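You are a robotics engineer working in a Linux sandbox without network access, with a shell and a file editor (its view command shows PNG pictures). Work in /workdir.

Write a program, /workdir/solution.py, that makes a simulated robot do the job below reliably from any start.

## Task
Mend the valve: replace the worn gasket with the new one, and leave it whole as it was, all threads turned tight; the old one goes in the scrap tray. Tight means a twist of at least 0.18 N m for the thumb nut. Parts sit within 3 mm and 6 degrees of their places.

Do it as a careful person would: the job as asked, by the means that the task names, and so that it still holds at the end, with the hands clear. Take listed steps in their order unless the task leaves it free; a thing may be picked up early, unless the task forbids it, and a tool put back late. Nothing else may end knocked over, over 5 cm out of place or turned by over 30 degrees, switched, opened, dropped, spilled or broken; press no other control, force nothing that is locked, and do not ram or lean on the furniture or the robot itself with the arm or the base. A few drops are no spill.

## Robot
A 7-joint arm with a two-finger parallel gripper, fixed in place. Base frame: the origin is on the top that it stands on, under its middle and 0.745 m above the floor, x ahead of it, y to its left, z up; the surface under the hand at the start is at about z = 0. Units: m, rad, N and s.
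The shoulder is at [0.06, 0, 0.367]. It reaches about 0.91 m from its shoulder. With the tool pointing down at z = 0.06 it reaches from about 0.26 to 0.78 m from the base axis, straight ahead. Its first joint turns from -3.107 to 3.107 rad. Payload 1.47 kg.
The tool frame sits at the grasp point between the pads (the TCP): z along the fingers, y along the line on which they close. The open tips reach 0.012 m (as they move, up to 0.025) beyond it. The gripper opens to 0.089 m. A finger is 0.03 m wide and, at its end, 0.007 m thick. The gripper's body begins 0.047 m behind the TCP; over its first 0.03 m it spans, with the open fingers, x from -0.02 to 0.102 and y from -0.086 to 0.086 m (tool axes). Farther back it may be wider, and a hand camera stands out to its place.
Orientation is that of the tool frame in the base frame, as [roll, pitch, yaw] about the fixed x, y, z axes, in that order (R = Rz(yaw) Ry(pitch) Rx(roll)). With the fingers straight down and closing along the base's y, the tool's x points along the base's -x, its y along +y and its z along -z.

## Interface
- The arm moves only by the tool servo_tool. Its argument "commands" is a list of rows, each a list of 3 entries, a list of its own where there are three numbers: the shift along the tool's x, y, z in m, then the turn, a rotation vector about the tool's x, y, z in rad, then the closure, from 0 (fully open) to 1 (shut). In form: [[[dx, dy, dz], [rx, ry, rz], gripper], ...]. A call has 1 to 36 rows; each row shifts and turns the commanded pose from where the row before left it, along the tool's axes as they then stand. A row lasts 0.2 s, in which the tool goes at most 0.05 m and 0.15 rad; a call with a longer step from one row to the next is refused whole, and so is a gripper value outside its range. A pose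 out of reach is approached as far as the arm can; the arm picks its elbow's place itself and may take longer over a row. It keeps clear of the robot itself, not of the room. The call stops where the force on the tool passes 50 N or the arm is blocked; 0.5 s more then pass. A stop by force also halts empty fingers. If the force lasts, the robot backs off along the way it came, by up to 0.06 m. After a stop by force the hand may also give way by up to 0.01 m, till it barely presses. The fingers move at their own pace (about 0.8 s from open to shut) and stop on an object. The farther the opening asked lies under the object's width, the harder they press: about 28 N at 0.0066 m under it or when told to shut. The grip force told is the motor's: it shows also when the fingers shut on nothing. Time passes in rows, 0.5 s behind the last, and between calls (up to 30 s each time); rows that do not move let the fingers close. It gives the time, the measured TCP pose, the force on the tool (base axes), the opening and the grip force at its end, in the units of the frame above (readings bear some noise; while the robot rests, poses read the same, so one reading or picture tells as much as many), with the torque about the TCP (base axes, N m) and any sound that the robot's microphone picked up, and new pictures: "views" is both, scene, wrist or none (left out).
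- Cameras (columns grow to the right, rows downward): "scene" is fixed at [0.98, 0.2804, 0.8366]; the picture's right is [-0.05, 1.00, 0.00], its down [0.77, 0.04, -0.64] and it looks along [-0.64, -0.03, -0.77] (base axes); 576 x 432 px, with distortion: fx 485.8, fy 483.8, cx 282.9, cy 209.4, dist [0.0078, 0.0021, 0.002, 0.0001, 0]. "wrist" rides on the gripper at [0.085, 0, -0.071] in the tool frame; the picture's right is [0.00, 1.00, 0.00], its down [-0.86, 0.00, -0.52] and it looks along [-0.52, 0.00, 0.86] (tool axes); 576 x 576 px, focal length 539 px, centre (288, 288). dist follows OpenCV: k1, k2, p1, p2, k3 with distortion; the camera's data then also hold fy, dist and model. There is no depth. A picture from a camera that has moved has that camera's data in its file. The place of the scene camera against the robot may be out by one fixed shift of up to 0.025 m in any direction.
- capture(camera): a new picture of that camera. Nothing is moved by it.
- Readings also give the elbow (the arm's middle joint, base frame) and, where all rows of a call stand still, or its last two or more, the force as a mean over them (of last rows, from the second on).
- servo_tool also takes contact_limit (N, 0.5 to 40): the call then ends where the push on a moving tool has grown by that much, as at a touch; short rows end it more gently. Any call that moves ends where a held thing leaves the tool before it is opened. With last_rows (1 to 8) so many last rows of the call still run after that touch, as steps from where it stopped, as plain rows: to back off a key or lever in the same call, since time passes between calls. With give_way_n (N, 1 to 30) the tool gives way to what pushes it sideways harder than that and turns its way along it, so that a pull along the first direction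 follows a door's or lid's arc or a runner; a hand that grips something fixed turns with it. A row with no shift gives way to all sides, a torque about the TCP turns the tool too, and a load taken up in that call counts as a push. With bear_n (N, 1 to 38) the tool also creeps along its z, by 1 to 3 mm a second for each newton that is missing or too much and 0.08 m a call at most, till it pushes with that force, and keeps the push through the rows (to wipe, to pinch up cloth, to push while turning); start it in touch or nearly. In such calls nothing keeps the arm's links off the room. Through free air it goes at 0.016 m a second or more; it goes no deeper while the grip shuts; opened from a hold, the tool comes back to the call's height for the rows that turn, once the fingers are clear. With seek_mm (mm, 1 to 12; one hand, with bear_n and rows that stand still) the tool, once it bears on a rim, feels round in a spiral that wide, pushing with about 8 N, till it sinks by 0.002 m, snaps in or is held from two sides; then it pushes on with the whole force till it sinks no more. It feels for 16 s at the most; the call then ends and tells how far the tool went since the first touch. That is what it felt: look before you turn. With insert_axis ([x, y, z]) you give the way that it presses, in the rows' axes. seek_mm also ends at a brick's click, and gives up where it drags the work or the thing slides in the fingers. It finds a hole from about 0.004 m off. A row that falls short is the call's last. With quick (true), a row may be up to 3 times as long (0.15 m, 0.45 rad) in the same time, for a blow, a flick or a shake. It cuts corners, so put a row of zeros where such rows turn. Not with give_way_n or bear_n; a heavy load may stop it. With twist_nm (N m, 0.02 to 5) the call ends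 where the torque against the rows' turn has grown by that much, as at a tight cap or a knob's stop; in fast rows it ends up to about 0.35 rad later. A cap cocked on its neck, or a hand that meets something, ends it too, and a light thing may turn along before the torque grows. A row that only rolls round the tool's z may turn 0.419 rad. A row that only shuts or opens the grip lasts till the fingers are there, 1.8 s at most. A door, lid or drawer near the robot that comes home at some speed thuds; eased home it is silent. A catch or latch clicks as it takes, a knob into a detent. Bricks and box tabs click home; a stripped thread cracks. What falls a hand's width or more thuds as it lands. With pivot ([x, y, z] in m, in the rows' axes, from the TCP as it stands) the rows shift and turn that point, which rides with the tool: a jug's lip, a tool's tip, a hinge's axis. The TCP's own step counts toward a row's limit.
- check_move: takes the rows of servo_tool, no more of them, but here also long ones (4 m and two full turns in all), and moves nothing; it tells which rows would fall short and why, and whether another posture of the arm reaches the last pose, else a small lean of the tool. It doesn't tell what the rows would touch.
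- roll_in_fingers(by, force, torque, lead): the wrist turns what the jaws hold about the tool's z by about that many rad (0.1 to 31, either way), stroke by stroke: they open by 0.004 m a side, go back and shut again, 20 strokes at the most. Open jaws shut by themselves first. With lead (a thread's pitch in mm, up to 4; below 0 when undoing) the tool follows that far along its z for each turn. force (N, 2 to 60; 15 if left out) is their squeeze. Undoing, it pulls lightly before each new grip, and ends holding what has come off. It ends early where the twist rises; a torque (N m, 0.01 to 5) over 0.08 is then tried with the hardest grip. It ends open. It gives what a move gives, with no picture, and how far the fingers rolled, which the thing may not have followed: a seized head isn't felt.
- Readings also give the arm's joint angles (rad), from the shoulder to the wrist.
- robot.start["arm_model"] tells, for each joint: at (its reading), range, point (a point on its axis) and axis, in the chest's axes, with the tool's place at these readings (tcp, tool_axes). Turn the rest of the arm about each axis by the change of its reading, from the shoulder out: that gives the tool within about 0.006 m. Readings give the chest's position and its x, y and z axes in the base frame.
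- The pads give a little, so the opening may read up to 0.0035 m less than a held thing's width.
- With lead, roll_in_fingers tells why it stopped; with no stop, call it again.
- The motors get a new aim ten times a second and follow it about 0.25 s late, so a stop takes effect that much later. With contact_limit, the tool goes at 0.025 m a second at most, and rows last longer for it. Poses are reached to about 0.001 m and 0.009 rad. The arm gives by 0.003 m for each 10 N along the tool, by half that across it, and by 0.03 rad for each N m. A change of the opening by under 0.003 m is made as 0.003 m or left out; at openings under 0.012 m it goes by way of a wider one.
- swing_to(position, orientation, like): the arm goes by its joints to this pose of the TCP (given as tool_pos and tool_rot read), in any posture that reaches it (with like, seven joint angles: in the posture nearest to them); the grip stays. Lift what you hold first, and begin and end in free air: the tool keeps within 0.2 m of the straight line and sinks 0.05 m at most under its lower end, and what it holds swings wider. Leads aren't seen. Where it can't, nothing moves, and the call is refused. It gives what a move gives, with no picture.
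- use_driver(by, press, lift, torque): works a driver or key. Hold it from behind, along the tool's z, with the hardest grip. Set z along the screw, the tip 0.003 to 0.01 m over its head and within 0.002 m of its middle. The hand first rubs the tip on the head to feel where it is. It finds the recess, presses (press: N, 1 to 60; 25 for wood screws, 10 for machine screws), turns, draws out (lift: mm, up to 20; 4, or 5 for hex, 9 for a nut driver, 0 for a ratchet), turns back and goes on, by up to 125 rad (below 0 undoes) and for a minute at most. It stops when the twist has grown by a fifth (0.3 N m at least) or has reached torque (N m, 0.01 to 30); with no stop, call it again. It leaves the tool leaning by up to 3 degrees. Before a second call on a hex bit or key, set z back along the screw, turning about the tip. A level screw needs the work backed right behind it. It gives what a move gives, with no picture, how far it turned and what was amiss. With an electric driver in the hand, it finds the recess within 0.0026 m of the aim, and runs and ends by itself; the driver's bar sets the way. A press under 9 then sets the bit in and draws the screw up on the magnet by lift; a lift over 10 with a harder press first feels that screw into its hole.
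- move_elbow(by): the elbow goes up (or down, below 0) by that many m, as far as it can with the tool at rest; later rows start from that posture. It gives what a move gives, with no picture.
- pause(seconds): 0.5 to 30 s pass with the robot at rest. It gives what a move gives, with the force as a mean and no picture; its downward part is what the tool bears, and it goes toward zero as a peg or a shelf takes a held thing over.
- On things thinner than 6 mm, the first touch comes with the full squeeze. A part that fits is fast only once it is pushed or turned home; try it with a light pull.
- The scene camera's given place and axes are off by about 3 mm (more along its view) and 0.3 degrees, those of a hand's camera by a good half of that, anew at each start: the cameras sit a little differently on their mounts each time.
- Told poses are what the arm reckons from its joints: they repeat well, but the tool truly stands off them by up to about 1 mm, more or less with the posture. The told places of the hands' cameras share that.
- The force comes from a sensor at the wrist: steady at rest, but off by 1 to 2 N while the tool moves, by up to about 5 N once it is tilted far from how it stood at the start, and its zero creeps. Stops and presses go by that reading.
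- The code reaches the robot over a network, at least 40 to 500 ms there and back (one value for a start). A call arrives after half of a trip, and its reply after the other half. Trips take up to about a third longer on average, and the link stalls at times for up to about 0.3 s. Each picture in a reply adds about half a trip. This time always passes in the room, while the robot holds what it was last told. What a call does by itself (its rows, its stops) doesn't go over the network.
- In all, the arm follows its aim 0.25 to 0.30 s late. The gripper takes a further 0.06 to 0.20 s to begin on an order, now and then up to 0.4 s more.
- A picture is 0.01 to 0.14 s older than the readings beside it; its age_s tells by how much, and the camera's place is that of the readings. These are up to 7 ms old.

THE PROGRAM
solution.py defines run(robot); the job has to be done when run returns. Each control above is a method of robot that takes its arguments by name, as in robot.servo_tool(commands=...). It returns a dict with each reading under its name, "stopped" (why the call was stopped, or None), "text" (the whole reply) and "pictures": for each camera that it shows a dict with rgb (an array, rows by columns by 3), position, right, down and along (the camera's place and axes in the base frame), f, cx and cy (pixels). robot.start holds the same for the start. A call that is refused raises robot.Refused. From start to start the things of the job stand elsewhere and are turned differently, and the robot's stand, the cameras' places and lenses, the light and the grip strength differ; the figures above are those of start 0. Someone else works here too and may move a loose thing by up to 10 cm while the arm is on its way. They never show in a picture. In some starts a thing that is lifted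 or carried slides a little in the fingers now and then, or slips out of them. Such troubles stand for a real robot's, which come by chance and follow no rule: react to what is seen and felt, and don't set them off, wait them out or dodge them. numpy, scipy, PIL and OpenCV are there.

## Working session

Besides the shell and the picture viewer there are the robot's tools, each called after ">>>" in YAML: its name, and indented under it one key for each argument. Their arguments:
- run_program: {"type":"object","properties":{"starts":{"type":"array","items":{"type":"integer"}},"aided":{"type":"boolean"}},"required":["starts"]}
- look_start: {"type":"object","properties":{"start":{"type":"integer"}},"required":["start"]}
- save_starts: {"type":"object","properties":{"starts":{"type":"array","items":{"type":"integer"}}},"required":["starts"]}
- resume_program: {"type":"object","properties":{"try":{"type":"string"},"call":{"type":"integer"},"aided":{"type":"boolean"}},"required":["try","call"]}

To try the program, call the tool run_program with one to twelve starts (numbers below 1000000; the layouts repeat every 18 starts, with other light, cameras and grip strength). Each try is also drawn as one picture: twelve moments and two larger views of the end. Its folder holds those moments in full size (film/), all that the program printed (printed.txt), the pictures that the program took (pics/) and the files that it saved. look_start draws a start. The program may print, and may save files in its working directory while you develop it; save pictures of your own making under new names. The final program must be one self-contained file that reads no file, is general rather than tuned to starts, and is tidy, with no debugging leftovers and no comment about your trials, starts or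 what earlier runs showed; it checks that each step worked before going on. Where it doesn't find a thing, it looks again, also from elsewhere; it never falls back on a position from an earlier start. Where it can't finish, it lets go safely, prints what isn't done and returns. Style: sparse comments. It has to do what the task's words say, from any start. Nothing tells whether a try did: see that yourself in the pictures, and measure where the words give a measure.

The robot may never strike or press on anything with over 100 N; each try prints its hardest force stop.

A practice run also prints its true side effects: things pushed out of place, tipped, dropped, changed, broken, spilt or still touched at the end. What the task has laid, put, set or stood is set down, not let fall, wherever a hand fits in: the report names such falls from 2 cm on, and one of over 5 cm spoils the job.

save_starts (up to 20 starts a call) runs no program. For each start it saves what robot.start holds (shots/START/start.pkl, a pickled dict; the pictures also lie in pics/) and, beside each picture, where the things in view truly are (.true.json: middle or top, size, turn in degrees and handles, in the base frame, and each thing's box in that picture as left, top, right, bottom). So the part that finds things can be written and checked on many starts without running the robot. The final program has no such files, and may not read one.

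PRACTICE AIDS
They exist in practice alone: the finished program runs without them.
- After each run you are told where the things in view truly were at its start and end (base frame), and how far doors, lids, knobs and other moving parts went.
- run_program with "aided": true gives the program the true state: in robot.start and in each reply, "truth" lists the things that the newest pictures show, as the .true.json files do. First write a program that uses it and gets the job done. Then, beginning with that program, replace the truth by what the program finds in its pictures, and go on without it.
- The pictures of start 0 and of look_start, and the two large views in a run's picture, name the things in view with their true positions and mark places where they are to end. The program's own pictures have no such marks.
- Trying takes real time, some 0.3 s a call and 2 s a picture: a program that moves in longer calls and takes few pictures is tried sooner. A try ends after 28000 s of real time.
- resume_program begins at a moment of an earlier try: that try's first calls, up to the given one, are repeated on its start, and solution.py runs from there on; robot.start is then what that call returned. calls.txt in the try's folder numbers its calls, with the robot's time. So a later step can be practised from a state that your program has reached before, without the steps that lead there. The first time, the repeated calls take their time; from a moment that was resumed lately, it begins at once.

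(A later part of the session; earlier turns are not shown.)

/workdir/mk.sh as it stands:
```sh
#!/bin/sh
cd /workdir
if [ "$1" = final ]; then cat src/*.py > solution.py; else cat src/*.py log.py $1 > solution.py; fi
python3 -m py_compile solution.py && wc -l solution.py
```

```bash
cd /workdir && sed -n 1,290p src/g_job.py
```

```text
PITCH = 0.001
NUT_TURNS = 6.1
SEEN = 0.35
TALLEST = 0.29
MEDDLING = 0.11  # how far someone else may have moved a loose thing
# Where a part is to go: its poses, the height from which it is felt down, and how closely it has to lie.
Place = namedtuple('Place', 'poses lead slack')


def viewpoint(point, distance):
    """An easy pose of the hand whose camera has the point in its middle."""
    def leaning(tilt):
        return hand_at(point, azimuth(frame(point)), tilt) @ frame(-LENS - distance * LENS_AXIS)

    return leaning(min(np.arange(-0.2, 1.25, 0.1), key=lambda tilt: strain(leaning(tilt)) + 0.3 * abs(tilt - 0.3)))


class Site:
    """What is known of the workplace, and how to get about in it."""

    def __init__(self, robot):
        self.arm = Arm(robot)
        self.handle, self.nuts, self.lid, self.rotor, self.worn, self.new = make_parts()
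        self.parts = [self.handle, *self.nuts, self.lid, self.rotor, self.worn, self.new]
        self.valve = self.tray = self.bench = self.load = None

    def things(self, *without):
        """(middle, radius, top) of what is known to stand on the bench."""
        things = list(STAND)
        for part in self.parts:
            if part.pose is not None and part not in without:
                things += part.bulk()
        if self.valve is not None:
            things += [(self.valve[:3, 3], 0.1, 0.05), (self.valve[:3, 3], 0.062, 0.08)]
            things += [(stud, 0.014, 0.098) for stud in apply(self.valve, polar(STUD_CIRCLE, STUD_ANGLES))]
        if self.tray is not None:
            things += [(apply(self.tray @ T, np.array([0.037, 0.037, 0])), 0.055, 0.022) for T in turns(4)]
        return things

    def travel(self, goal):
        """Gets the hand to the goal, by way of a change of posture if the arm has wound itself up."""
        try:
            self.cross(goal)
        except Cramped:
            self.arm.untwist(azimuth(goal))
            self.cross(goal)

    def cross(self, goal):
        """Goes up, across and down, so that the hand and its load pass over everything."""
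        arm, load = self.arm, self.load
        low = np.vstack([HAND, fingertips(arm.opening), *([apply(load.held, load.hull)] if load else [])])
        points = np.vstack([apply(T, low) - T[2, 3] * UP for T in [arm.aim, *way(arm.aim, goal, 0.02)]])
        height = max(arm.aim[2, 3], goal[2, 3], 0.01 - points[:, 2].min())
        for middle, radius, top in self.things(load):
            height = np.max(top + 0.018 - points[beside(points, middle) < radius + 0.015, 2], initial=height)
        if self.bench:
            height = np.max(TALLEST - points[self.bench.gap(points + height * UP) < -0.01, 2], initial=height)
        stops = raised(arm.aim, height - arm.aim[2, 3]), raised(goal, height - goal[2, 3]), goal
        for stop, go in zip(stops, (arm.move, arm.move, arm.approach)):
            if max(differ(arm.aim, stop)) > 0.002:
                go(stop)

    def look(self, point, distance, shift=(0, 0, 0)):
        """A picture of the point from that far, or from high up where there is no room."""
        hand = frame(shift) @ viewpoint(point, distance)
        if self.bench is None or self.bench.gap(apply(hand, HAND), self.things()).min() < 0.005:
            hand = frame(shift) @ viewpoint(point, 0.45)
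            hand[2, 3] = max(hand[2, 3], TALLEST + 0.03)
        self.arm.opening = FULL_OPEN
        self.travel(hand)
        return self.arm.picture()

    def views(self, middle):
        """Pictures from high above, of the middle first and then of rings round it."""
        offsets = [np.zeros(3), *polar(0.2, np.arange(6) * PI / 3), *polar(0.38, np.arange(10) * PI / 5)]
        for point in middle * [1, 1, 0] + np.array(offsets):
            if within_reach(point):
                with suppress(Blocked):
                    yield self.look(point, 0.5)

    def search(self, name, spot, least, middle, pictures=()):
        """The best sighting in the given pictures, or else the first one on a look round."""
        found, views = best_of(map(spot, pictures)), self.views(middle)
        while found.quality < least:
            picture = next(views, None)
            if picture is None:
                raise Stuck(f'the {name} is nowhere to be seen')
            found = spot(picture)
        return found.pose

    def survey(self):
        arm = self.arm
        scene = arm.picture('scene')
        rough = self.search('valve', spot_valve, 0.35, SHOULDER + [0.4, 0, 0], [scene])
        bearing, pictures = azimuth(rough), []
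        station = SHOULDER + polar(max(apart(rough[:3, 3], SHOULDER), 0.36), bearing, 0.34)
        for heading in bearing + np.array([2.36, 0.79, -0.79, -2.36]):
            self.travel(hand_at(station + polar(0.04, heading), heading))
            pictures.append(arm.picture())
        arm.balance = (WOOD / WOOD[1] / wood_colour(pictures, rough)).astype(np.float32)
        for picture in pictures:
            picture.balance = arm.balance
        self.measure_valve(pictures, rough)
        at = self.valve[:3, 3]
        self.tray = self.search('scrap tray', spot_tray, 0.3, at, [*pictures, scene])
        pictures += [self.look(point, 0.45) for point in ((self.tray[:3, 3] + at) / 2, self.tray[:3, 3])]
        self.tray = self.search('scrap tray', spot_tray, 0.7, self.tray[:3, 3], pictures)

        def spot_gasket(picture):
            return best_of(self.new.standing(picture, lambda places: places[beside(places, at) > 0.02][:5]))

        self.new.pose = self.search('new gasket', spot_gasket, 0.5, at, pictures)
        self.bench = Bench(self.valve, pictures, self.things())

    def measure_valve(self, pictures, rough):
        """Finds the valve and the camera's own error together, from far and near at several headings."""
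        arm, sightings = self.arm, []

        def sight(picture, guess, accuracy):
            if guess.quality < 0.35:
                return guess
            found = locate([picture], lambda T: VALVE, [guess.pose], (0.004, 0.004, 0.002, 0, 0, 0.05))
            if found.quality >= 0.55:
                sightings.append((picture, found.pose, accuracy))
            return found

        self.search('valve', lambda picture: sight(picture, spot_valve(picture), 0.001), 0.55, rough[:3, 3], pictures)
        valve, _ = calibrate(sightings, arm.mount)
        for off in (-2.1, 0.0, 2.1):
            self.travel(hand_at(valve[:3, 3] + 0.215 * UP, azimuth(valve) + off))
            sight(arm.picture(), Fit(1.0, valve), 0.0003)
        self.valve, arm.mount = calibrate(sightings, arm.mount)
        for picture in pictures:
            picture.eye = picture.hand @ arm.mount
        seats = [HANDLE_Z * UP, *polar(STUD_CIRCLE, STUD_ANGLES, NUT_Z), LID_Z * UP, ROTOR_Z * UP, GASKET_Z * UP]
        for part, seat in zip(self.parts, seats):
            part.pose = part.home = self.valve @ frame(seat)

    def match(self, part, picture, guess, spread, **about):
        upright = lean_of(guess) < TIPPED
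        solids = part.solids if upright else [*part.shape(guess), *part.marks]
        found = locate([picture], lambda T: solids + placed(BODY, inv(T) @ self.valve), [guess], spread, **about)
        pose = part.turned_like(found.pose, guess)
        if part is self.rotor and upright:
            pose = pose @ level((0, 0, 0), rib_turn(picture, pose))
        return Fit(found.quality, pose)

    def see(self, part):
        """Looks at the part from where the hand is; tells how far it is from where it was thought."""
        found = self.match(part, self.arm.picture(), part.pose, (0.003, 0.003, 0.0005, 0, 0, 0.08))
        if found.quality < SEEN:
            raise Lost(f'the {part.name} is not where it was')
        shift, _ = differ(found.pose, part.pose)
        part.pose = found.pose
        return shift

    def see_in_hand(self, part):
        """Measures how the part sits in the fingers; tells whether it shows there."""
        picture, hand = self.arm.picture(), self.arm.pose
        pads = hand @ frame((0, 0, 0.015))
        still, slid = (self.match(part, picture, hand @ part.held, spread, about=lambda T: pads) for spread in
                       ((0.001, 0.0005, 0.0007, 0.005, 0.01, 0.02), (0.003, 0.001, 0.004, 0.02, 0.1, 0.08)))
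        found = slid if slid.quality > still.quality + 0.1 else still
        if found.quality > SEEN:
            part.pose, part.held = found.pose, inv(hand) @ found.pose
        return found.quality > SEEN

    def find(self, part):
        """Looks round for the part, whichever way up it lies."""
        ruled_out = [other.middle for other in self.parts if other is not part and other.name == part.name]
        for picture in self.views(part.middle):
            for quality, rough in self.sightings(part, picture, ruled_out):
                middle = apply(rough, part.heart)
                if quality > 0.45 and all(np.linalg.norm(middle - other) > 0.012 for other in ruled_out):
                    if self.examine(part, rough):
                        return
                    ruled_out.append(middle)
        raise Stuck(f'the {part.name} is nowhere to be seen')

    def recheck(self, point, radius, without=None):
        """Looks at the loose parts that someone could have moved to there; tells whether any was moved."""
        def shows(picture):
            return self.match(part, picture, part.pose, (0.002, 0.002, 0.001, 0, 0, 0.05)).quality > 0.45

        pictures, moved = [], False
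        for part in self.parts:
            near = part.middle[2] < 0.05 and apart(part.middle, point) < radius + part.radius + MEDDLING
            if near and part is not without and not any(map(shows, pictures)):
                pictures += islice(self.views(part.middle), 1)
                if not any(map(shows, pictures[-1:])):
                    self.find(part)
                    moved = True
        return moved

    def sightings(self, part, picture, ruled_out):
        def choose(places):
            places = places[within_reach(places)]
            for other in ruled_out:
                places = places[np.linalg.norm(picture.project(places) - picture.project(other), axis=1) > 14]
            return places[np.argsort(self.bench.inland(places) < -0.03, kind='stable')[:5]]

        for guess in part.pose, part.home:
            if guess is not None:
                yield self.match(part, picture, guess, (0.004, 0.004, 0.004, 0.08, 0.08, 0.1))
        yield from part.standing(picture, choose)
        yield from part.lying(picture, choose, self.valve)

    def examine(self, part, rough):
        """Makes out from three near views how the part lies; tells whether it is there at all."""
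        middle, pictures = apply(rough, part.heart), []
        for shift in polar(0.06, STUD_ANGLES):
            with suppress(Blocked):
                pictures.append(self.look(middle, 0.28, shift))
        if len(pictures) < 2:
            return False
        found = part.make_out(pictures, [rough, *(frame(middle) @ T for T in part.attitudes)], self.valve)
        if found.quality < 0.45:
            return False
        part.pose = part.turned_like(part.settled(found.pose), part.pose)
        return True


class Job(Site):
    """Handles the parts."""

    def __init__(self, robot):
        super().__init__(robot)
        self.gape = FULL_OPEN  # the opening that lets go of what was last gripped
        self.origin = None  # the place from which the load was taken
        self.target = None  # the pose that the hand was last making for
        self.tried = []  # poses of the hand that did not lead to the goal

    def round_about(self, part, pose):
        """The things near that pose of the part, but for those that it sits in or on."""
        middle = apply(pose, part.heart)
        return [thing for thing in self.things(part) if thing[1] < apart(thing[0], middle) < 0.4]

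    def awkward(self, hand, opening, things):
        """How hard it is to bring the hand to that pose."""
        room = self.bench.gap(apply(hand, np.vstack([HAND, fingertips(opening)])), things).min()
        tried = sum(distance < 0.012 and angle < 0.4 for distance, angle in (differ(hand, T) for T in self.tried))
        return strain(hand) + 100 * max(0.012 - room, 0) + 1000 * max(-headroom(hand, opening), 0) + 2 * tried

    def best_grip(self, part, goals):
        here, there = self.round_about(part, part.pose), self.round_about(part, goals[0])

        def cost(grip):
            novel = part.habit is not None and not np.allclose(grip, part.habit)
            return (self.awkward(part.pose @ grip, part.hold.opening, here) + 0.3 * novel
                    + min(self.awkward(T @ grip, part.hold.opening, there) for T in goals))

        return min(part.hold.frames, key=cost)

    def reach(self, part, grip, hold):
        """Brings the open fingers round the part, following it if it is moved meanwhile."""
        def backed(distance):
            return frame(distance * axis + hold.slide * aside) @ part.pose @ grip

        arm, self.target = self.arm, part.pose @ grip
        arm.opening = self.gape = hold.opening
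        axis = part.pose[:3, 2] if part.upright else UP
        aside = polar(1, np.arctan2(part.pose[1, 2], part.pose[0, 2]))
        tips = apply(self.target, fingertips(hold.opening))
        above = (apply(part.pose, part.hull) @ axis).max() - (tips @ axis).min() + 0.008
        self.travel(backed(above + 0.04))
        if arm.twisted:
            arm.untwist(azimuth(self.target))
        for _ in range(4):
            self.travel(backed(above + 0.04))
            if self.see(part) < 0.006:
                arm.approach(backed(above))
                if self.see(part) < 0.002:
                    break
        else:
            raise Lost(f'the {part.name} does not keep still')
        for goal, direction in [(backed(0), axis), (part.pose @ grip, aside)][:2 if hold.slide else 1]:
            if not (arm.glide(goal, 5, 0.003, direction) or arm.glide(goal, 8, axis=direction)):
                if differ(arm.aim, goal)[0] > 0.003:
                    raise Blocked(f'the fingers would not go round the {part.name}')

    def pick(self, part, grip, hold):
        """Grips the part, frees it and lifts it clear."""
        arm = self.arm
        self.reach(part, grip, hold)
        part.held = inv(arm.pose) @ part.pose
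        arm.set_fingers(0.0)
        if abs(arm.width - hold.width) > 0.0035 or not self.see_in_hand(part) and part.upright:
            raise Blocked(f'the {part.name} could not be gripped')
```

```bash
cd /workdir && sed -n 290,545p src/g_job.py; cat log.py drop.py stress.py extra1.py dev.py ed.py
```

```text
            raise Blocked(f'the {part.name} could not be gripped')
        at_home = part.home is not None and differ(part.pose, part.home)[0] < 0.008 and part.upright
        if at_home and part.habit is None:
            part.home, part.habit = part.pose, grip
        if at_home and part in self.nuts:
            self.unscrew(part)
        arm.holding, self.load = True, part
        self.origin = Place([part.pose], part.lead if at_home else 0.012, 0.0)
        arm.move(raised(arm.aim, self.origin.lead + 0.008), 0.003 if part is self.handle else 0.01)

    def release(self):
        self.load = None
        self.arm.set_fingers(self.gape)
        self.arm.move(raised(self.arm.aim, 0.04), 0.015)

    def put(self, part, place):
        """Lowers the held part until it rests in its place."""
        arm, things = self.arm, self.round_about(part, place.poses[0])
        goal = min(place.poses, key=lambda T: self.awkward(T @ inv(part.held), self.gape, things))
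        self.target = goal @ inv(part.held)
        self.travel(raised(self.target, place.lead + 0.008))
        nudges = polar(np.linspace(0.001, 0.002, 8), np.arange(8) * 2.4) if place.slack < 0.01 else []
        for nudge in [np.zeros(3), np.zeros(3), *nudges]:
            self.see_in_hand(part)
            hand = frame(nudge) @ goal @ inv(part.held)
            arm.approach(raised(hand, place.lead + 0.003))
            for limit in (4, 8):
                if arm.glide(raised(hand, -0.008), limit):
                    raise Blocked(f'nothing bears the {part.name}')
                part.pose = arm.pose @ part.held
                if part.pose[2, 3] < goal[2, 3] + 0.002:
                    return
            arm.move(raised(arm.aim, hand[2, 3] - arm.aim[2, 3] + place.lead + 0.008), 0.01)
        raise Blocked(f'the {part.name} would not go into its place')

    def turn_over(self, part):
        """Picks the part up with the hand leaning one way, and sets it down leaning the other."""
        def cost(grip, slight):
            aside = frame(part.pinch.slide * part.pose[:3, 2] * [1, 1, 0])
            return (slight + min(left for _, left in part.layings(inv(grip)))
                    + max(self.awkward(T @ part.pose @ grip, part.pinch.opening, here) for T in (np.eye(4), aside)))

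        here = self.round_about(part, part.pose)
        options = list(part.pinches())
        if not options:
            raise Stuck(f'there is no hold on the {part.name} as it lies')
        spot = self.parking(part).poses[0]
        self.pick(part, min(options, key=lambda option: cost(*option))[0], part.pinch)
        there = self.round_about(part, spot)
        options = [(spot @ T @ hand, left) for hand, left in part.layings(part.held) for T in turns(18)]
        self.target, _ = min(options, key=lambda option: option[1] + self.awkward(option[0], self.gape, there))
        self.travel(raised(self.target, 0.025))
        self.arm.glide(raised(self.target, -0.001), 4)
        part.pose = self.arm.pose @ part.held
        self.gape = min(self.gape + part.pinch.slide, FULL_OPEN)
        self.tried.append(self.target)
        self.release()

    def bare_spot(self, part):
        """Where to set the part down; the big parts that are still to come off choose first."""
        booked = []
        for other in self.lid, self.rotor, part:
            if other is part or other.habit is None:
                spot = self.bench.parking(other, self.things(other) + booked, [T[:3, 3] for T in self.tried])
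                if other is part:
                    return spot
                booked.append((spot, other.radius, other.height))

    def parking(self, part):
        spot = self.bare_spot(part)
        if self.recheck(spot, part.radius, part):
            spot = self.bare_spot(part)
        return Place([frame(spot) @ T for T in turns(18)], 0.004, 0.012)

    def free_hand(self):
        """Puts what is held back where it came from, or else down where it is, and lets go."""
        arm, part = self.arm, self.load
        with suppress(Stuck):
            try:
                if arm.holding:
                    self.put(part, self.origin)
            except Blocked:
                arm.glide(raised(arm.aim, -part.bottom(arm.aim @ part.held)), 4, 0.004)
        if part:
            part.pose = arm.pose @ part.held
        with suppress(Blocked):
            self.release()

    def carry(self, part, where, fasten=None):
        """Takes the part to its place, and starts over when it is lost or the way is barred."""
        place = where(part)
        for attempt in range(14):
            offsets = [np.array(differ(part.pose, T)) / [1, 25] for T in place.poses]
            if not fasten and min(map(max, offsets)) < place.slack * max(1, attempt / 3):
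                return
            try:
                if not part.upright:
                    self.turn_over(part)
                    self.find(part)
                    continue
                self.pick(part, self.best_grip(part, place.poses), part.hold)
                self.put(part, place)
                if fasten:
                    return fasten(part)
                self.release()
                self.see(part)
            except (Lost, Blocked) as setback:
                target = self.target
                self.free_hand()
                self.find(part)
                if isinstance(setback, Blocked):
                    self.tried.append(target)
                    self.recheck(target[:3, 3], 0.06, part)
                place = where(part)
        raise Stuck(f'the {part.name} could not be brought to its place')

    def stroke(self, nut, sense, **guards):
        """Turns the nut by as much as the wrist allows: 1 does it up, -1 undoes it."""
        arm = self.arm
        arm.opening, arm.holding, self.load = nut.hold.opening, False, None
        arm.roll(-sense * arm.roll_room()[sense < 0], start=hand_at(nut.pose[:3, 3] + 0.034 * UP, heading_of(arm.aim)))
        arm.trim()
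        arm.opening, start = 0.0, coordinates(arm.aim)[3]
        free = arm.roll(sense * arm.roll_room()[sense > 0], PITCH, **guards)
        if arm.width < nut.hold.width - 0.004:
            raise Lost('a thumb nut is not between the fingers')
        nut.pose = raised(nut.pose, PITCH * (coordinates(arm.aim)[3] - start) / (2 * PI))
        return free

    def withstands(self, pull):
        """Whether the gripped thing stays put under a pull; if not, it is left lifted."""
        hand = self.arm.aim
        if self.arm.glide(raised(hand, 0.006), pull):
            return False
        self.arm.glide(hand, 10)
        return True

    def unscrew(self, nut):
        for _ in range(16):
            self.stroke(nut, -1)
            nut.held = inv(self.arm.aim) @ nut.pose
            if nut.pose[2, 3] - nut.home[2, 3] > NUT_TURNS * PITCH and not self.withstands(6):
                return
        raise Blocked('a thumb nut would not come off')

    def start_thread(self, nut):
        """Turns the held nut back and then onto its stud, and tries it with a light pull."""
        arm = self.arm
        seat, (back, on) = raised(arm.aim @ nut.held, -0.0005), arm.roll_room()
        angles = [(-a, 0) for a in np.arange(0, back, 0.14)] + [(a - back, a) for a in np.arange(0, back + on, 0.14)]
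        arm.follow([level(seat[:3, 3] - PITCH * turned / (2 * PI) * UP, -angle) @ frame(-seat[:3, 3])
                    @ seat @ inv(nut.held) for angle, turned in angles])
        nut.pose = raised(nut.home, PITCH * (NUT_TURNS - (back + on) / (2 * PI)))
        if not self.withstands(4):
            raise Blocked('the thread did not take')

    def do_up(self, nut):
        self.start_thread(nut)
        for _ in range(16):
            step = 0.41 if nut.pose[2, 3] - nut.home[2, 3] > 1.2 * PITCH else 0.15
            if not self.stroke(nut, 1, step=step, twist_nm=0.18) and self.tighten(nut):
                if nut.pose[2, 3] - nut.home[2, 3] > 2.5 * PITCH:
                    break
                return self.release()
        raise Blocked('a thumb nut would not come tight on the lid')

    def tighten(self, nut):
        """Turns on in small steps until the twist holds; tells whether it does."""
        arm = self.arm
        if arm.roll_room()[1] < 1.5:
            arm.set_fingers(nut.hold.opening)
            arm.roll(-1.5)
            arm.set_fingers(0.0)
        twists = []
        while len(twists) < 18 and (len(twists) < 2 or min(twists[-2:]) < 0.27):
            arm.roll(0.07, PITCH)
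            twists.append(arm.twist)
        return min(twists[-2:]) >= 0.27 or np.median(twists[-7:]) > 0.2

    def take_off(self, part):
        self.carry(part, self.parking)

    def put_on(self, part, count=1, lift=0.0, fasten=None):
        poses = [raised(part.home, lift) @ T for T in turns(count)]
        self.carry(part, lambda _: Place(poses, part.lead, 0.003), fasten)

    def screw_on(self, nut):
        self.put_on(nut, 24, NUT_TURNS * PITCH, self.do_up)

    def scrap(self, gasket):
        def in_tray(_):
            self.tray = self.search('scrap tray', spot_tray, 0.5, self.tray[:3, 3])
            return Place([raised(self.tray, 0.004) @ T for T in turns(18)], 0.022, 0.02)

        self.carry(gasket, in_tray)
        self.new.home = gasket.home

    def snap_on(self, handle):
        arm = self.arm
        arm.replies = ''
        for _ in range(5):
            self.put_on(handle, lift=0.0007)
            top = hand_at(handle.pose[:3, 3] + (handle.height + 0.025) * UP, azimuth(handle.pose))
            with suppress(Lost, Blocked):
                self.travel(raised(top, 0.02))
                arm.set_fingers(0.0)
                arm.glide(raised(top, -0.004), 3)
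                arm.follow([arm.aim] * 20, bear_n=38, give_way_n=2)
                arm.move(raised(arm.aim, 0.04), 0.015)
            if 'snap' in arm.replies:
                return
            self.find(handle)
        raise Stuck('the handle did not snap on')

    def inspect(self):
        def whole(picture):
            return locate([picture], lambda T: VALVE, [self.valve], (0.002, 0.002, 0.001, 0, 0, 0.02))

        if self.recheck(self.worn.middle, 0.0):
            self.scrap(self.worn)
        self.search('whole valve', whole, 0.55, self.valve[:3, 3])

    def steps(self):
        return [('look the valve over', self.survey),
                ('pull the handle off', self.take_off, self.handle),
                *((f'undo nut {k}', self.take_off, nut) for k, nut in enumerate(self.nuts, 1)),
                ('lift the lid off', self.take_off, self.lid),
                ('lift the rotor out', self.take_off, self.rotor),
                ('put the worn gasket in the scrap tray', self.scrap, self.worn),
                ('fit the new gasket', self.put_on, self.new, 5),
                ('put the rotor back', self.put_on, self.rotor),
                ('put the lid back', self.put_on, self.lid),
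                *((f'do up nut {k}', self.screw_on, nut) for k, nut in enumerate(self.nuts, 1)),
                ('press the handle on', self.snap_on, self.handle),
                ('check the result', self.inspect)]

    def withdraw(self):
        self.free_hand()
        with suppress(Blocked):
            self.arm.move(raised(self.arm.aim, max(TALLEST - self.arm.aim[2, 3], 0)))


def run(robot):
    job = Job(robot)
    steps = job.steps()
    try:
        while steps:
            _, step, *arguments = steps[0]
            step(*arguments)
            steps.pop(0)
    except Stuck as reason:
        print(f'Stopped: {reason}. Not done: {", ".join(name for name, *_ in steps)}.')
    job.withdraw()


# ---- development log ----
import time as _time
_T = {}
def _show(T):
    return '%s %s' % (np.round(T[:3, 3] * 1000, 1).tolist(), np.round(np.degrees([T[2, 1], -T[2, 0], yaw_of(T)]), 1).tolist())
_NAMES = {'handle': 'valve handle', 'lid': 'valve lid', 'rotor': 'valve rotor'}
def _truth(part, pose):
    ts = [t for t in _T.get('now', []) if t['name'] == _NAMES.get(part.name, part.name) and 'centre' in t]
    if not ts: return ''
    t = min(ts, key=lambda t: apart(t['centre'], pose[:3, 3]))
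    c = np.array(t['centre'], float)
    mine = apply(pose, np.array([0, 0, part.height / 2]))
    if part.name == 'lid': mine = mine + polar(0.014, np.radians(t['yaw'] + 90))
    dy = np.degrees(wrap(yaw_of(pose) - np.radians(t['yaw']), 2 * PI / 5 if part.fold == 5 else 2 * PI)) if part.name != 'thumb nut' else 0
    return '| true %s yaw %s tilt %s err %s dyaw %.1f' % (t['centre'], t['yaw'], t['tilt'], np.round((mine - c) * 1000, 1).tolist(), dy)
class _Robot:
    def __init__(self, robot): self._r = robot; self.n = 0
    def __getattr__(self, name):
        f = getattr(self._r, name)
        if name in ('start', 'Refused'): return f
        def call(**kw):
            self.n += 1; _T['n'] = self.n
            try:
                o = f(**kw)
            except self._r.Refused as e:
                self.n -= 1; _p('REFUSED', name, str(e)[:300]); raise
            if 'time_s' in o: _T['t'] = o['time_s']
            if name == 'capture' and 'truth' in o: _T['now'] = o['truth']
            heard = [l for l in o['text'].split('\n') if 'heard' in l]
            heard += [l for l in o['text'].split('\n') if 'out of reach' in l]
            if name == 'swing_to': _p('SWING', o['joint angles'])
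            if name != 'capture' and (o.get('stopped') or heard):
                _p('   ', name, {k: v for k, v in kw.items() if k != 'commands'}, 'z', o['tool_pos'][2], 'F', o['force'], 'T', o['wrist_torque'][2], 'w', o['gripper_width'], heard, (o.get('stopped') or '').replace('the force on the tool changed by as much as was asked', 'touch').replace('the commanded pose', 'cp')[:90])
            return o
        return call
_LOG = []
def _p(*a): _LOG.append(' '.join(map(str, ('%3d %6.1f' % (_T.get('n', 0), _T.get('t', 0)), *a))))
def _hook(cls, name, before=None, after=None):
    f = getattr(cls, name, None)
    if f is None: return
    def g(self, *a, **k):
        if before: before(self, *a, **k)
        r = f(self, *a, **k)
        if after: after(self, r, *a, **k)
        return r
    setattr(cls, name, g)
_PICS = []
def _pic(s, p, *a, **k):
    p.index = len(_PICS)
    _PICS.append(dict(n=_T['n'], eye=p.eye, hand=p.hand, opening=p.opening, balance=p.balance, truth=_T.get('now'), matches=[]))
_hook(Arm, 'picture', after=_pic)
def _m(self, r, part, picture, *a, **k):
    _T.setdefault('q', []).append(round(float(r.quality), 2)); _T['pic'] = picture.index
    _PICS[picture.index]['matches'].append((part.name, a, tuple(r), self.valve))
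def _q(): return '#%d %s' % (_T.get('pic', 0), _T.pop('q', []))
_hook(Site, 'match', after=_m)
_hook(Site, 'see', after=lambda s, r, part, *a, **k: _p('  see', part.name, _q(), 'shift %.1f' % (r * 1000), _show(part.pose), _truth(part, part.pose)))
def _ih(s, part): _T['held'] = part.held
_hook(Site, 'see_in_hand', before=_ih, after=lambda s, r, part: _p('  hand', part.name, _q(), 'chg', _show(inv(_T['held']) @ part.held), 'w', s.arm.width, s.arm.now['grip_force'], _truth(part, part.pose)))
_hook(Site, 'find', before=lambda s, part, *a, **k: _p('FIND', part.name), after=lambda s, r, part, *a, **k: _p('  found', _q(), _show(part.pose), 'lean %.0f' % np.degrees(lean_of(part.pose)), _truth(part, part.pose)))
_hook(Site, 'examine', before=lambda s, part, rough: _p('  EXAMINE', part.name, _show(rough), 'lean %.0f' % np.degrees(lean_of(rough)), _truth(part, rough)), after=lambda s, r, part, rough: _p('  examined', r))
def _mo(part, r, pictures, guesses, valve):
    _p('    make_out', len(pictures), 'q %.2f' % r.quality, r.pose is not None and (_show(r.pose), 'lean %.0f' % np.degrees(lean_of(r.pose)), 'bottom %.1f' % (1000 * part.bottom(r.pose))), '#', [p.index for p in pictures])
_hook(Part, 'make_out', after=_mo)
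_hook(Job, 'carry', before=lambda s, part, *a, **k: _p('CARRY', part.name))
_hook(Job, 'turn_over', before=lambda s, part: _p('TURNOVER', part.name), after=lambda s, r, part: _p('  turned', _show(part.pose), 'lean %.0f' % np.degrees(lean_of(part.pose)), 'hand', np.round(coordinates(s.target), 2)))
_hook(Job, 'reach', before=lambda s, part, grip, hold: _p('  reach', part.name, np.round(coordinates(part.pose @ grip), 2), 'awk %.2f' % s.awkward(part.pose @ grip, hold.opening, s.round_about(part, part.pose))))
_hook(Job, 'start_thread', after=lambda s, r, nut: _p('  thread taken'))
_hook(Job, 'unscrew', after=lambda s, r, nut: _p('  unscrewed', round((nut.pose[2, 3] - nut.home[2, 3]) * 1000, 1)))
_hook(Job, 'put', after=lambda s, r, part, *a, **k: _p('  put', _show(part.pose), 'home', part.home is not None and _show(part.home), 'q', s.arm.now['joint angles']))
_hook(Site, 'survey', after=lambda s, r: _p('valve', _show(s.valve), 'lens', np.round(s.arm.mount[:3, 3] * 1000, 1), 'tray', _show(s.tray), 'new', _show(s.new.pose)))
_hook(Site, 'recheck', after=lambda s, r, *a: _p('  recheck', _q(), 'MOVED' * r))
def _tw(s, r, angle, *a, **k):
    if abs(angle) < 0.2: _T.setdefault('tw', []).append(s.twist)
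_hook(Arm, 'roll', after=_tw)
_hook(Job, 'tighten', after=lambda s, r, nut: _p('  tighten', r, _T.pop('tw', []), 'z', round(nut.pose[2, 3] - nut.home[2, 3], 4), 'w', s.arm.width))
_hook(Arm, 'untwist', before=lambda s, st: _p('UNTWIST' + ' LOADED' * s.holding, s.now['joint angles'], np.round(coordinates(s.aim), 2)))
def _mv(s, goal, *a, **k): _T['top'] = max(_T.get('top', 0), goal[2, 3])
_hook(Arm, 'move', before=_mv)
_hook(Site, 'travel', before=lambda s, g: _T.update(top=0), after=lambda s, r, g: _p('    at', np.round(coordinates(g)[[0, 1, 2, 3, 5]], 2), 'over %.2f' % _T['top'], np.round(s.arm.now['joint angles'], 2)))
def _exi(self, *a):
    _p('RAISE', type(self).__name__.upper(), *a); Exception.__init__(self, *a)
    if 'slipped' in a[0] and 'truth' in _T['robot'].start:
        for cam in 'scene', 'wrist':
            _p('   seen', cam, [(t['name'], t['centre'], t['yaw'], t['tilt']) for t in _T['robot'].capture(camera=cam)['truth'] if 'centre' in t and 'tray' not in t['name'] and t['name'] != 'leaflet'])
            _PICS.append(dict(n=_T['n'], truth=_T['now']))
Stuck.__init__ = _exi
_run = run
def run(robot):
    t0 = _time.process_time(); _T['robot'] = robot
    try:
        _run(_Robot(robot))
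    finally:
        import pickle; pickle.dump(_PICS, open('pics.pkl', 'wb'))
        _p('END cpu', round(_time.process_time() - t0))
        open('log.txt', 'w').write('\n'.join(_LOG) + '\n')
    print(_LOG[-1], {k: n for k in ('FIND', 'UNTWIST', 'BLOCKED', 'CRAMPED', 'slipped', 'TURNOVER', 'REFUSED', 'MOVED') if (n := sum(k in l for l in _LOG))})


# ---- development: let go of the load in mid-carry ----
_D = dict(left=None, chance=lambda part: 0.0, rng=None, seed=0)
_follow = Arm.follow
def _dfollow(self, poses, **guards):
    if _D['left'] is None or not self.holding or guards:
        return _follow(self, poses, **guards)
    n = _D['left']
    if n >= len(poses):
        _D['left'] -= len(poses)
        return _follow(self, poses, **guards)
    _D['left'] = None
    some = [self.aim, *poses[:n + 3]][:37]
    wide = min(self.width + 0.012, FULL_OPEN)
    rows = [row(a, b, 0.0 if k < n else wide) for k, (a, b) in enumerate(zip(some, some[1:]))]
    self.now = self.robot.servo_tool(commands=rows)
    self.aim, self.holding, self.opening = some[-1], False, wide
    self.now = self.robot.servo_tool(commands=[row(self.aim, self.aim, wide)] * 3)
    _p('INJECTED at', _show(self.aim))
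    raise Lost('it slipped out of the fingers')
Arm.follow = _dfollow
def _arm_drop(job, r, part, *a, **k):
    if _D['rng'] is None:
        _D['rng'] = np.random.default_rng(int(np.asarray(_T['robot'].start['pictures']['scene']['rgb']).sum()) + _D['seed'])
    _D['left'] = int(_D['rng'].integers(5, 20)) if _D['rng'].random() < _D['chance'](part) else None
_hook(Job, 'pick', after=_arm_drop)


# ---- development: drop parts again and again ----
_D['once'] = False
def _chance(part):
    was, _D['once'] = _D['once'], False
    return float(was)
_D['chance'] = _chance
_RES = []
def _cycle(job, part, count, fold=1):
    for k in range(count):
        _D['once'] = True
        n0 = len(_LOG); _p('CYCLE', part.name, k)
        job.tried = []
        try:
            if k % 2 == 0: job.take_off(part)
            else: job.put_on(part, fold, 0.0007 * (part is job.handle))
            ok = True
        except Stuck as e:
            ok = False
        new = _LOG[n0:]
        lean = [l.split('lean ')[1].split()[0] for l in new if '  found' in l]
        _RES.append('%s%d:%s%s' % (part.name.split()[0], k, '/'.join(lean[:8]), '' if ok else ' FAIL'))
        if not ok:
            job.free_hand()
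            if apart(part.middle, job.valve[:3, 3]) < 0.1 and part is not job.handle: raise Stuck('in the way')
            return
def _steps(job):
    S = [('survey', job.survey)]
    def add(part, n, fold=1): S.append((part.name, _cycle, job, part, n, fold) if n else (part.name, job.take_off, part))
    add(job.handle, _N['handle'])
    if any(_N[k] for k in ('lid', 'rotor', 'worn')):
        for nut in job.nuts: add(nut, 0)
        add(job.lid, _N['lid'])
    if any(_N[k] for k in ('rotor', 'worn')): add(job.rotor, _N['rotor'])
    if _N['worn']: add(job.worn, _N['worn'], 5)
    return S
Job.steps = _steps
_run2 = run
def run(robot):
    _run2(robot); print(' '.join(_RES))
def _count(job, part, *a, **k): _D['k'] = _D.get('k', -1) + 1
_hook(Job, 'carry', before=_count)
def _chance(part):
    if 'plan' not in _D: _D['plan'] = set(map(int, _D['rng'].choice([0, 4, 5, 6, 7, 8, 9, 13], 4, replace=False)))
    if _D['k'] in _D['plan']:
        _D['plan'].remove(_D['k']); return 1.0
    return 0.0
_D['chance'] = _chance
import glob, json, pickle, sys, time
import numpy as np, cv2
from PIL import Image
SRC = sorted(glob.glob('/workdir/src/[a-z]_*.py'))
for f in SRC:
    exec(compile(open(f).read(), f, 'exec'))
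from viz import save, gam
MOUNT = np.eye(4); MOUNT[:3] = np.array([[0, 1, 0], [-0.856, 0, -0.517], [-0.517, 0, 0.856], [0.085, 0, -0.071]]).T
def pic(f, opening=0.0888):
    c = json.load(open(f.replace('.png', '.json')))
    c['rgb'] = np.array(Image.open(f).convert('RGB'))
    p = Picture(c)
    p.told = p.eye
    if 'wrist' in f: p.hand, p.opening = p.told @ inv(MOUNT), opening
    return p
def rp(run, n, opening=0.0888):
    return pic(glob.glob(f'/workdir/runs/{run:03d}_*/pics/{n:03d}_wrist.png')[0], opening)
def things(s):
    out = {}
    for c in ('scene', 'wrist'):
        for t in json.load(open(f'/workdir/shots/{s % 18}/pics/000_{c}.true.json'))['things']:
            out.setdefault(t['name'], t)
    return out
def show(T): return np.round(T[:3, 3] * 1000, 1).tolist(), np.round(np.degrees([T[2, 1], -T[2, 0], yaw_of(T)]), 1).tolist()
def valve_truth(s):
    t = things(s)['valve handle']; return level([*t['centre'][:2], 0], np.radians(t['yaw']))
def survey(s, run=17):
    return [pic(f) for f in sorted(glob.glob(f'/workdir/runs/{run:03d}_start{s}/pics/*_wrist.png'))[1:]]
def overlay(p, solids, T, zoom=2, size=None, g=0.7):
    pts, n, col = outline(p, solids, T)
    uv = p.project(apply(T, pts))
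    im = cv2.resize(gam(p.rgb, g), None, fx=zoom, fy=zoom, interpolation=cv2.INTER_CUBIC)
    for q in (uv + 0.5) * zoom - 0.5:
        cv2.circle(im, (int(round(q[0] * 16)), int(round(q[1] * 16))), 16, (0, 255, 0), -1, cv2.LINE_AA, 4)
    if size and len(uv):
        c = np.clip(((uv.min(0) + uv.max(0)) / 2 * zoom).astype(int), size // 2, np.array(im.shape[1::-1]) - size // 2)
        im = im[c[1] - size // 2:c[1] + size // 2, c[0] - size // 2:c[0] + size // 2]
    return im
def rundir(run, s=None):
    return glob.glob(f'/workdir/runs/{run:03d}_start{"*" if s is None else s}')[0]
def logged(run, s=None):
    d = rundir(run, s)
    meta = pickle.load(open(glob.glob(d + '/**/pics.pkl', recursive=True)[0], 'rb'))
    fs = sorted(glob.glob(d + '/pics/*.png'), key=lambda f: int(f.split('/')[-1].split('_')[0]))[-len(meta):]
    return list(zip(fs, meta))
def lp(entry):
    f, m = entry
    p = pic(f); p.eye, p.hand, p.opening, p.balance = m['eye'], m['hand'], m['opening'], m['balance']
    return p
def logged(run, s=None):
    d = rundir(run, s)
    meta = pickle.load(open(glob.glob(d + '/**/pics.pkl', recursive=True)[0], 'rb'))
    fs = sorted(glob.glob(d + '/pics/*.png'), key=lambda f: (int(f.split('/')[-1].split('_')[0]), f))
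    return list(zip(fs[2:], meta))
def crop(p, point, size=380, zoom=2, g=0.8):
    im = cv2.resize(gam(p.rgb, g), None, fx=zoom, fy=zoom, interpolation=cv2.INTER_CUBIC)
    c = np.clip((p.project(np.array(point, float)) * zoom).astype(int), size // 2, np.array(im.shape[1::-1]) - size // 2)
    return im[c[1] - size // 2:c[1] + size // 2, c[0] - size // 2:c[0] + size // 2]
def sub(f, a, b, n=1):
    f = f if '/' in f or f.endswith('.py') else __import__('glob').glob(f'/workdir/src/{f}_*.py')[0]
    s = open(f).read(); assert s.count(a) == n, (f, a, s.count(a)); open(f, 'w').write(s.replace(a, b))
```

```bash
cd /workdir && cat t6.py park.py t12.py; ls runs | tail -30; ./mk.sh
```

```text
exec(open('/workdir/park.py').read().split("if __name__")[0])
j, ps = job_of(3)
j.bench = Bench(j.valve, ps, j.things())
for part in (j.lid, j.rotor, j.handle, *j.nuts): j.parking(part)
for part, leans in ((j.nuts[0], (52, 90, 180)), (j.handle, (106, 180, 90)), (j.rotor, (116,)), (j.lid, (180, 160))):
    for lean in leans:
        for yaw in (0, 2, 4):
            home = part.pose
            T = level(j.rotor.parking, yaw) @ frame(turn=(np.radians(lean), 0, 0))
            part.pose = raised(T, -part.bottom(T))
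            t0 = time.process_time()
            here = j.round_about(part, part.pose)
            def cost(grip, slight):
                aside = frame(part.pinch.slide * part.pose[:3, 2] * [1, 1, 0])
                return (slight, min(left for _, left in part.layings(inv(grip))), max(j.awkward(T @ part.pose @ grip, part.pinch.opening, here) for T in (np.eye(4), aside)))
            opts = list(part.pinches())
            if not opts: print(part.name, lean, 'none'); part.pose = home; continue
            grip, slight = min(opts, key=lambda o: sum(cost(*o)))
            hand, left = min(part.layings(inv(grip)), key=lambda o: o[1])
            print(part.name, lean, yaw, len(opts), 'cost', np.round(cost(grip, slight), 2), 'pick', np.round(coordinates(part.pose @ grip)[2:], 3), 'lay', np.round(coordinates(hand)[[2, 4, 5]], 3), 'lean %.0f bottom %.1f' % (np.degrees(lean_of(hand @ inv(grip))), 1000 * part.bottom(hand @ inv(grip))), '%.1fs' % (time.process_time() - t0))
            part.pose = home
exec(open('/workdir/dev.py').read())
class R: start = pickle.load(open('/workdir/shots/0/start.pkl', 'rb'))
def job_of(s):
    run = 25 if s < 12 else 26
    S = pickle.load(open(rundir(run, s) + '/survey.pkl', 'rb'))
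    L = logged(run, s)
    ps = [lp(e) for e in L if 'wrist' in e[0]]
    ps = [p for p in ps if p.hand[2, 3] > 0.25]
    for p in ps: p.eye, p.balance = p.told @ S['lens'], S['balance']
    j = Job(R); j.valve, j.tray, j.new.pose = S['valve'], S['tray'], S['new']
    seats = [HANDLE_Z * UP, *polar(STUD_CIRCLE, STUD_ANGLES, NUT_Z), LID_Z * UP, ROTOR_Z * UP, GASKET_Z * UP]
    for part, seat in zip(j.parts, seats): part.pose = part.home = j.valve @ frame(seat)
    return j, ps
def draw(j, ps, s):
    b = j.bench
    acc = np.zeros(b.grid.shape, np.float32); n = np.zeros(b.grid.shape[:2])
    for p in ps[::-1]:
        uv = p.project(b.grid); seen = p.read(p.clear, b.grid, False)
        acc += sample(p.smooth, uv) * seen[..., None]; n += seen
    im = (acc / np.maximum(n, 1)[..., None]).astype(np.uint8)
    im = cv2.resize(im, None, fx=2, fy=2)
    def px(P): return tuple(np.rint((np.asarray(P)[:2] - b.origin[:2])[::-1] / CELL * 2).astype(int).tolist())
    cs, _ = cv2.findContours(cv2.resize((b.margin > 0).astype(np.uint8), None, fx=2, fy=2), cv2.RETR_LIST, cv2.CHAIN_APPROX_NONE)
    cv2.drawContours(im, cs, -1, (0, 255, 0), 1)
    for m, r, t in j.things(): cv2.circle(im, px(m), int(r / CELL * 2), (255, 255, 255), 1)
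    for p, c in zip(j.parts[:6], [(0, 0, 255), (255, 255, 0), (255, 255, 0), (255, 255, 0), (0, 0, 0), (255, 0, 255)]):
        cv2.circle(im, px(p.parking), int(p.radius / CELL * 2), c, 2)
    cv2.circle(im, px(SHOULDER), 4, (255, 0, 0), -1)
    V = valve_truth(s)
    cv2.line(im, px(apply(V, np.array([-.6, -.225, 0]))), px(apply(V, np.array([.6, -.225, 0]))), (255, 0, 0), 1)
    im = np.ascontiguousarray(im[::-1, ::-1][20:-20, 20:-20])
    cv2.putText(im, str(s), (5, 20), 0, 0.7, (255, 255, 255), 2)
    return im
if __name__ == '__main__':
    ims = []
    for s in map(int, sys.argv[1:]):
        j, ps = job_of(s)
        t0 = time.process_time()
        j.bench = Bench(j.valve, ps, j.things())
        for part in (j.lid, j.rotor, j.handle, *j.nuts):
            j.parking(part)
        print(s, len(ps), '%.1fs' % (time.process_time() - t0), 'valve', np.round(coordinates(hand_at(j.valve[:3, 3], 0))[:2], 2), [np.round(apply(inv(j.valve), p.parking)[:2], 2).tolist() for p in j.parts[:6]])
        ims.append(draw(j, ps, s))
    save(ims, 3)
exec(open('/workdir/dev.py').read())
d = rundir(39, 48)
meta = pickle.load(open(d + '/pics.pkl', 'rb'))
fs = sorted(glob.glob(d + '/pics/*.png'), key=lambda f: int(f.split('/')[-1].split('_')[0]))
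byn = {int(f.split('/')[-1].split('_')[0]): f for f in fs}
print(len(meta), len(fs), list(byn)[:10], [m['n'] for m in meta[:10]])
off = 2
L = list(zip(fs[off:], meta))
rotor = make_parts()[3]
valve = level((0.2234, 0.3433, 0), np.radians(45))
for idx, mid in (((50, 51, 52), (0.2237, 0.3445, 0.075)), ((58, 59, 60), (0.232, 0.36, 0.14)), ((69, 70, 71), (0.2247, 0.3587, 0.1)), ((73, 74, 75), (0.225, 0.34, 0.05)), ((76, 77, 78), (0.204, 0.399, 0.12))):
    ps = [lp(L[i]) for i in idx]
    t0 = time.time()
    r = rotor.make_out(ps, [frame(mid) @ T for T in rotor.attitudes], valve)
    print(idx, round(r.quality, 2), r.pose is not None and (show(r.pose), np.degrees(lean_of(r.pose)).round()), round(time.time() - t0, 1))
038_start47
038_start48
038_start49
038_start50
038_start51
038_start52
038_start53
038_start54
039_start48
039_start49
039_start55
039_start56
039_start57
039_start58
039_start59
039_start60
040_start48
040_start61
040_start62
040_start63
040_start64
040_start65
040_start67
040_start68
041_start62
041_start68
041_start69
041_start70
041_start71
041_start72
1602 solution.py
```

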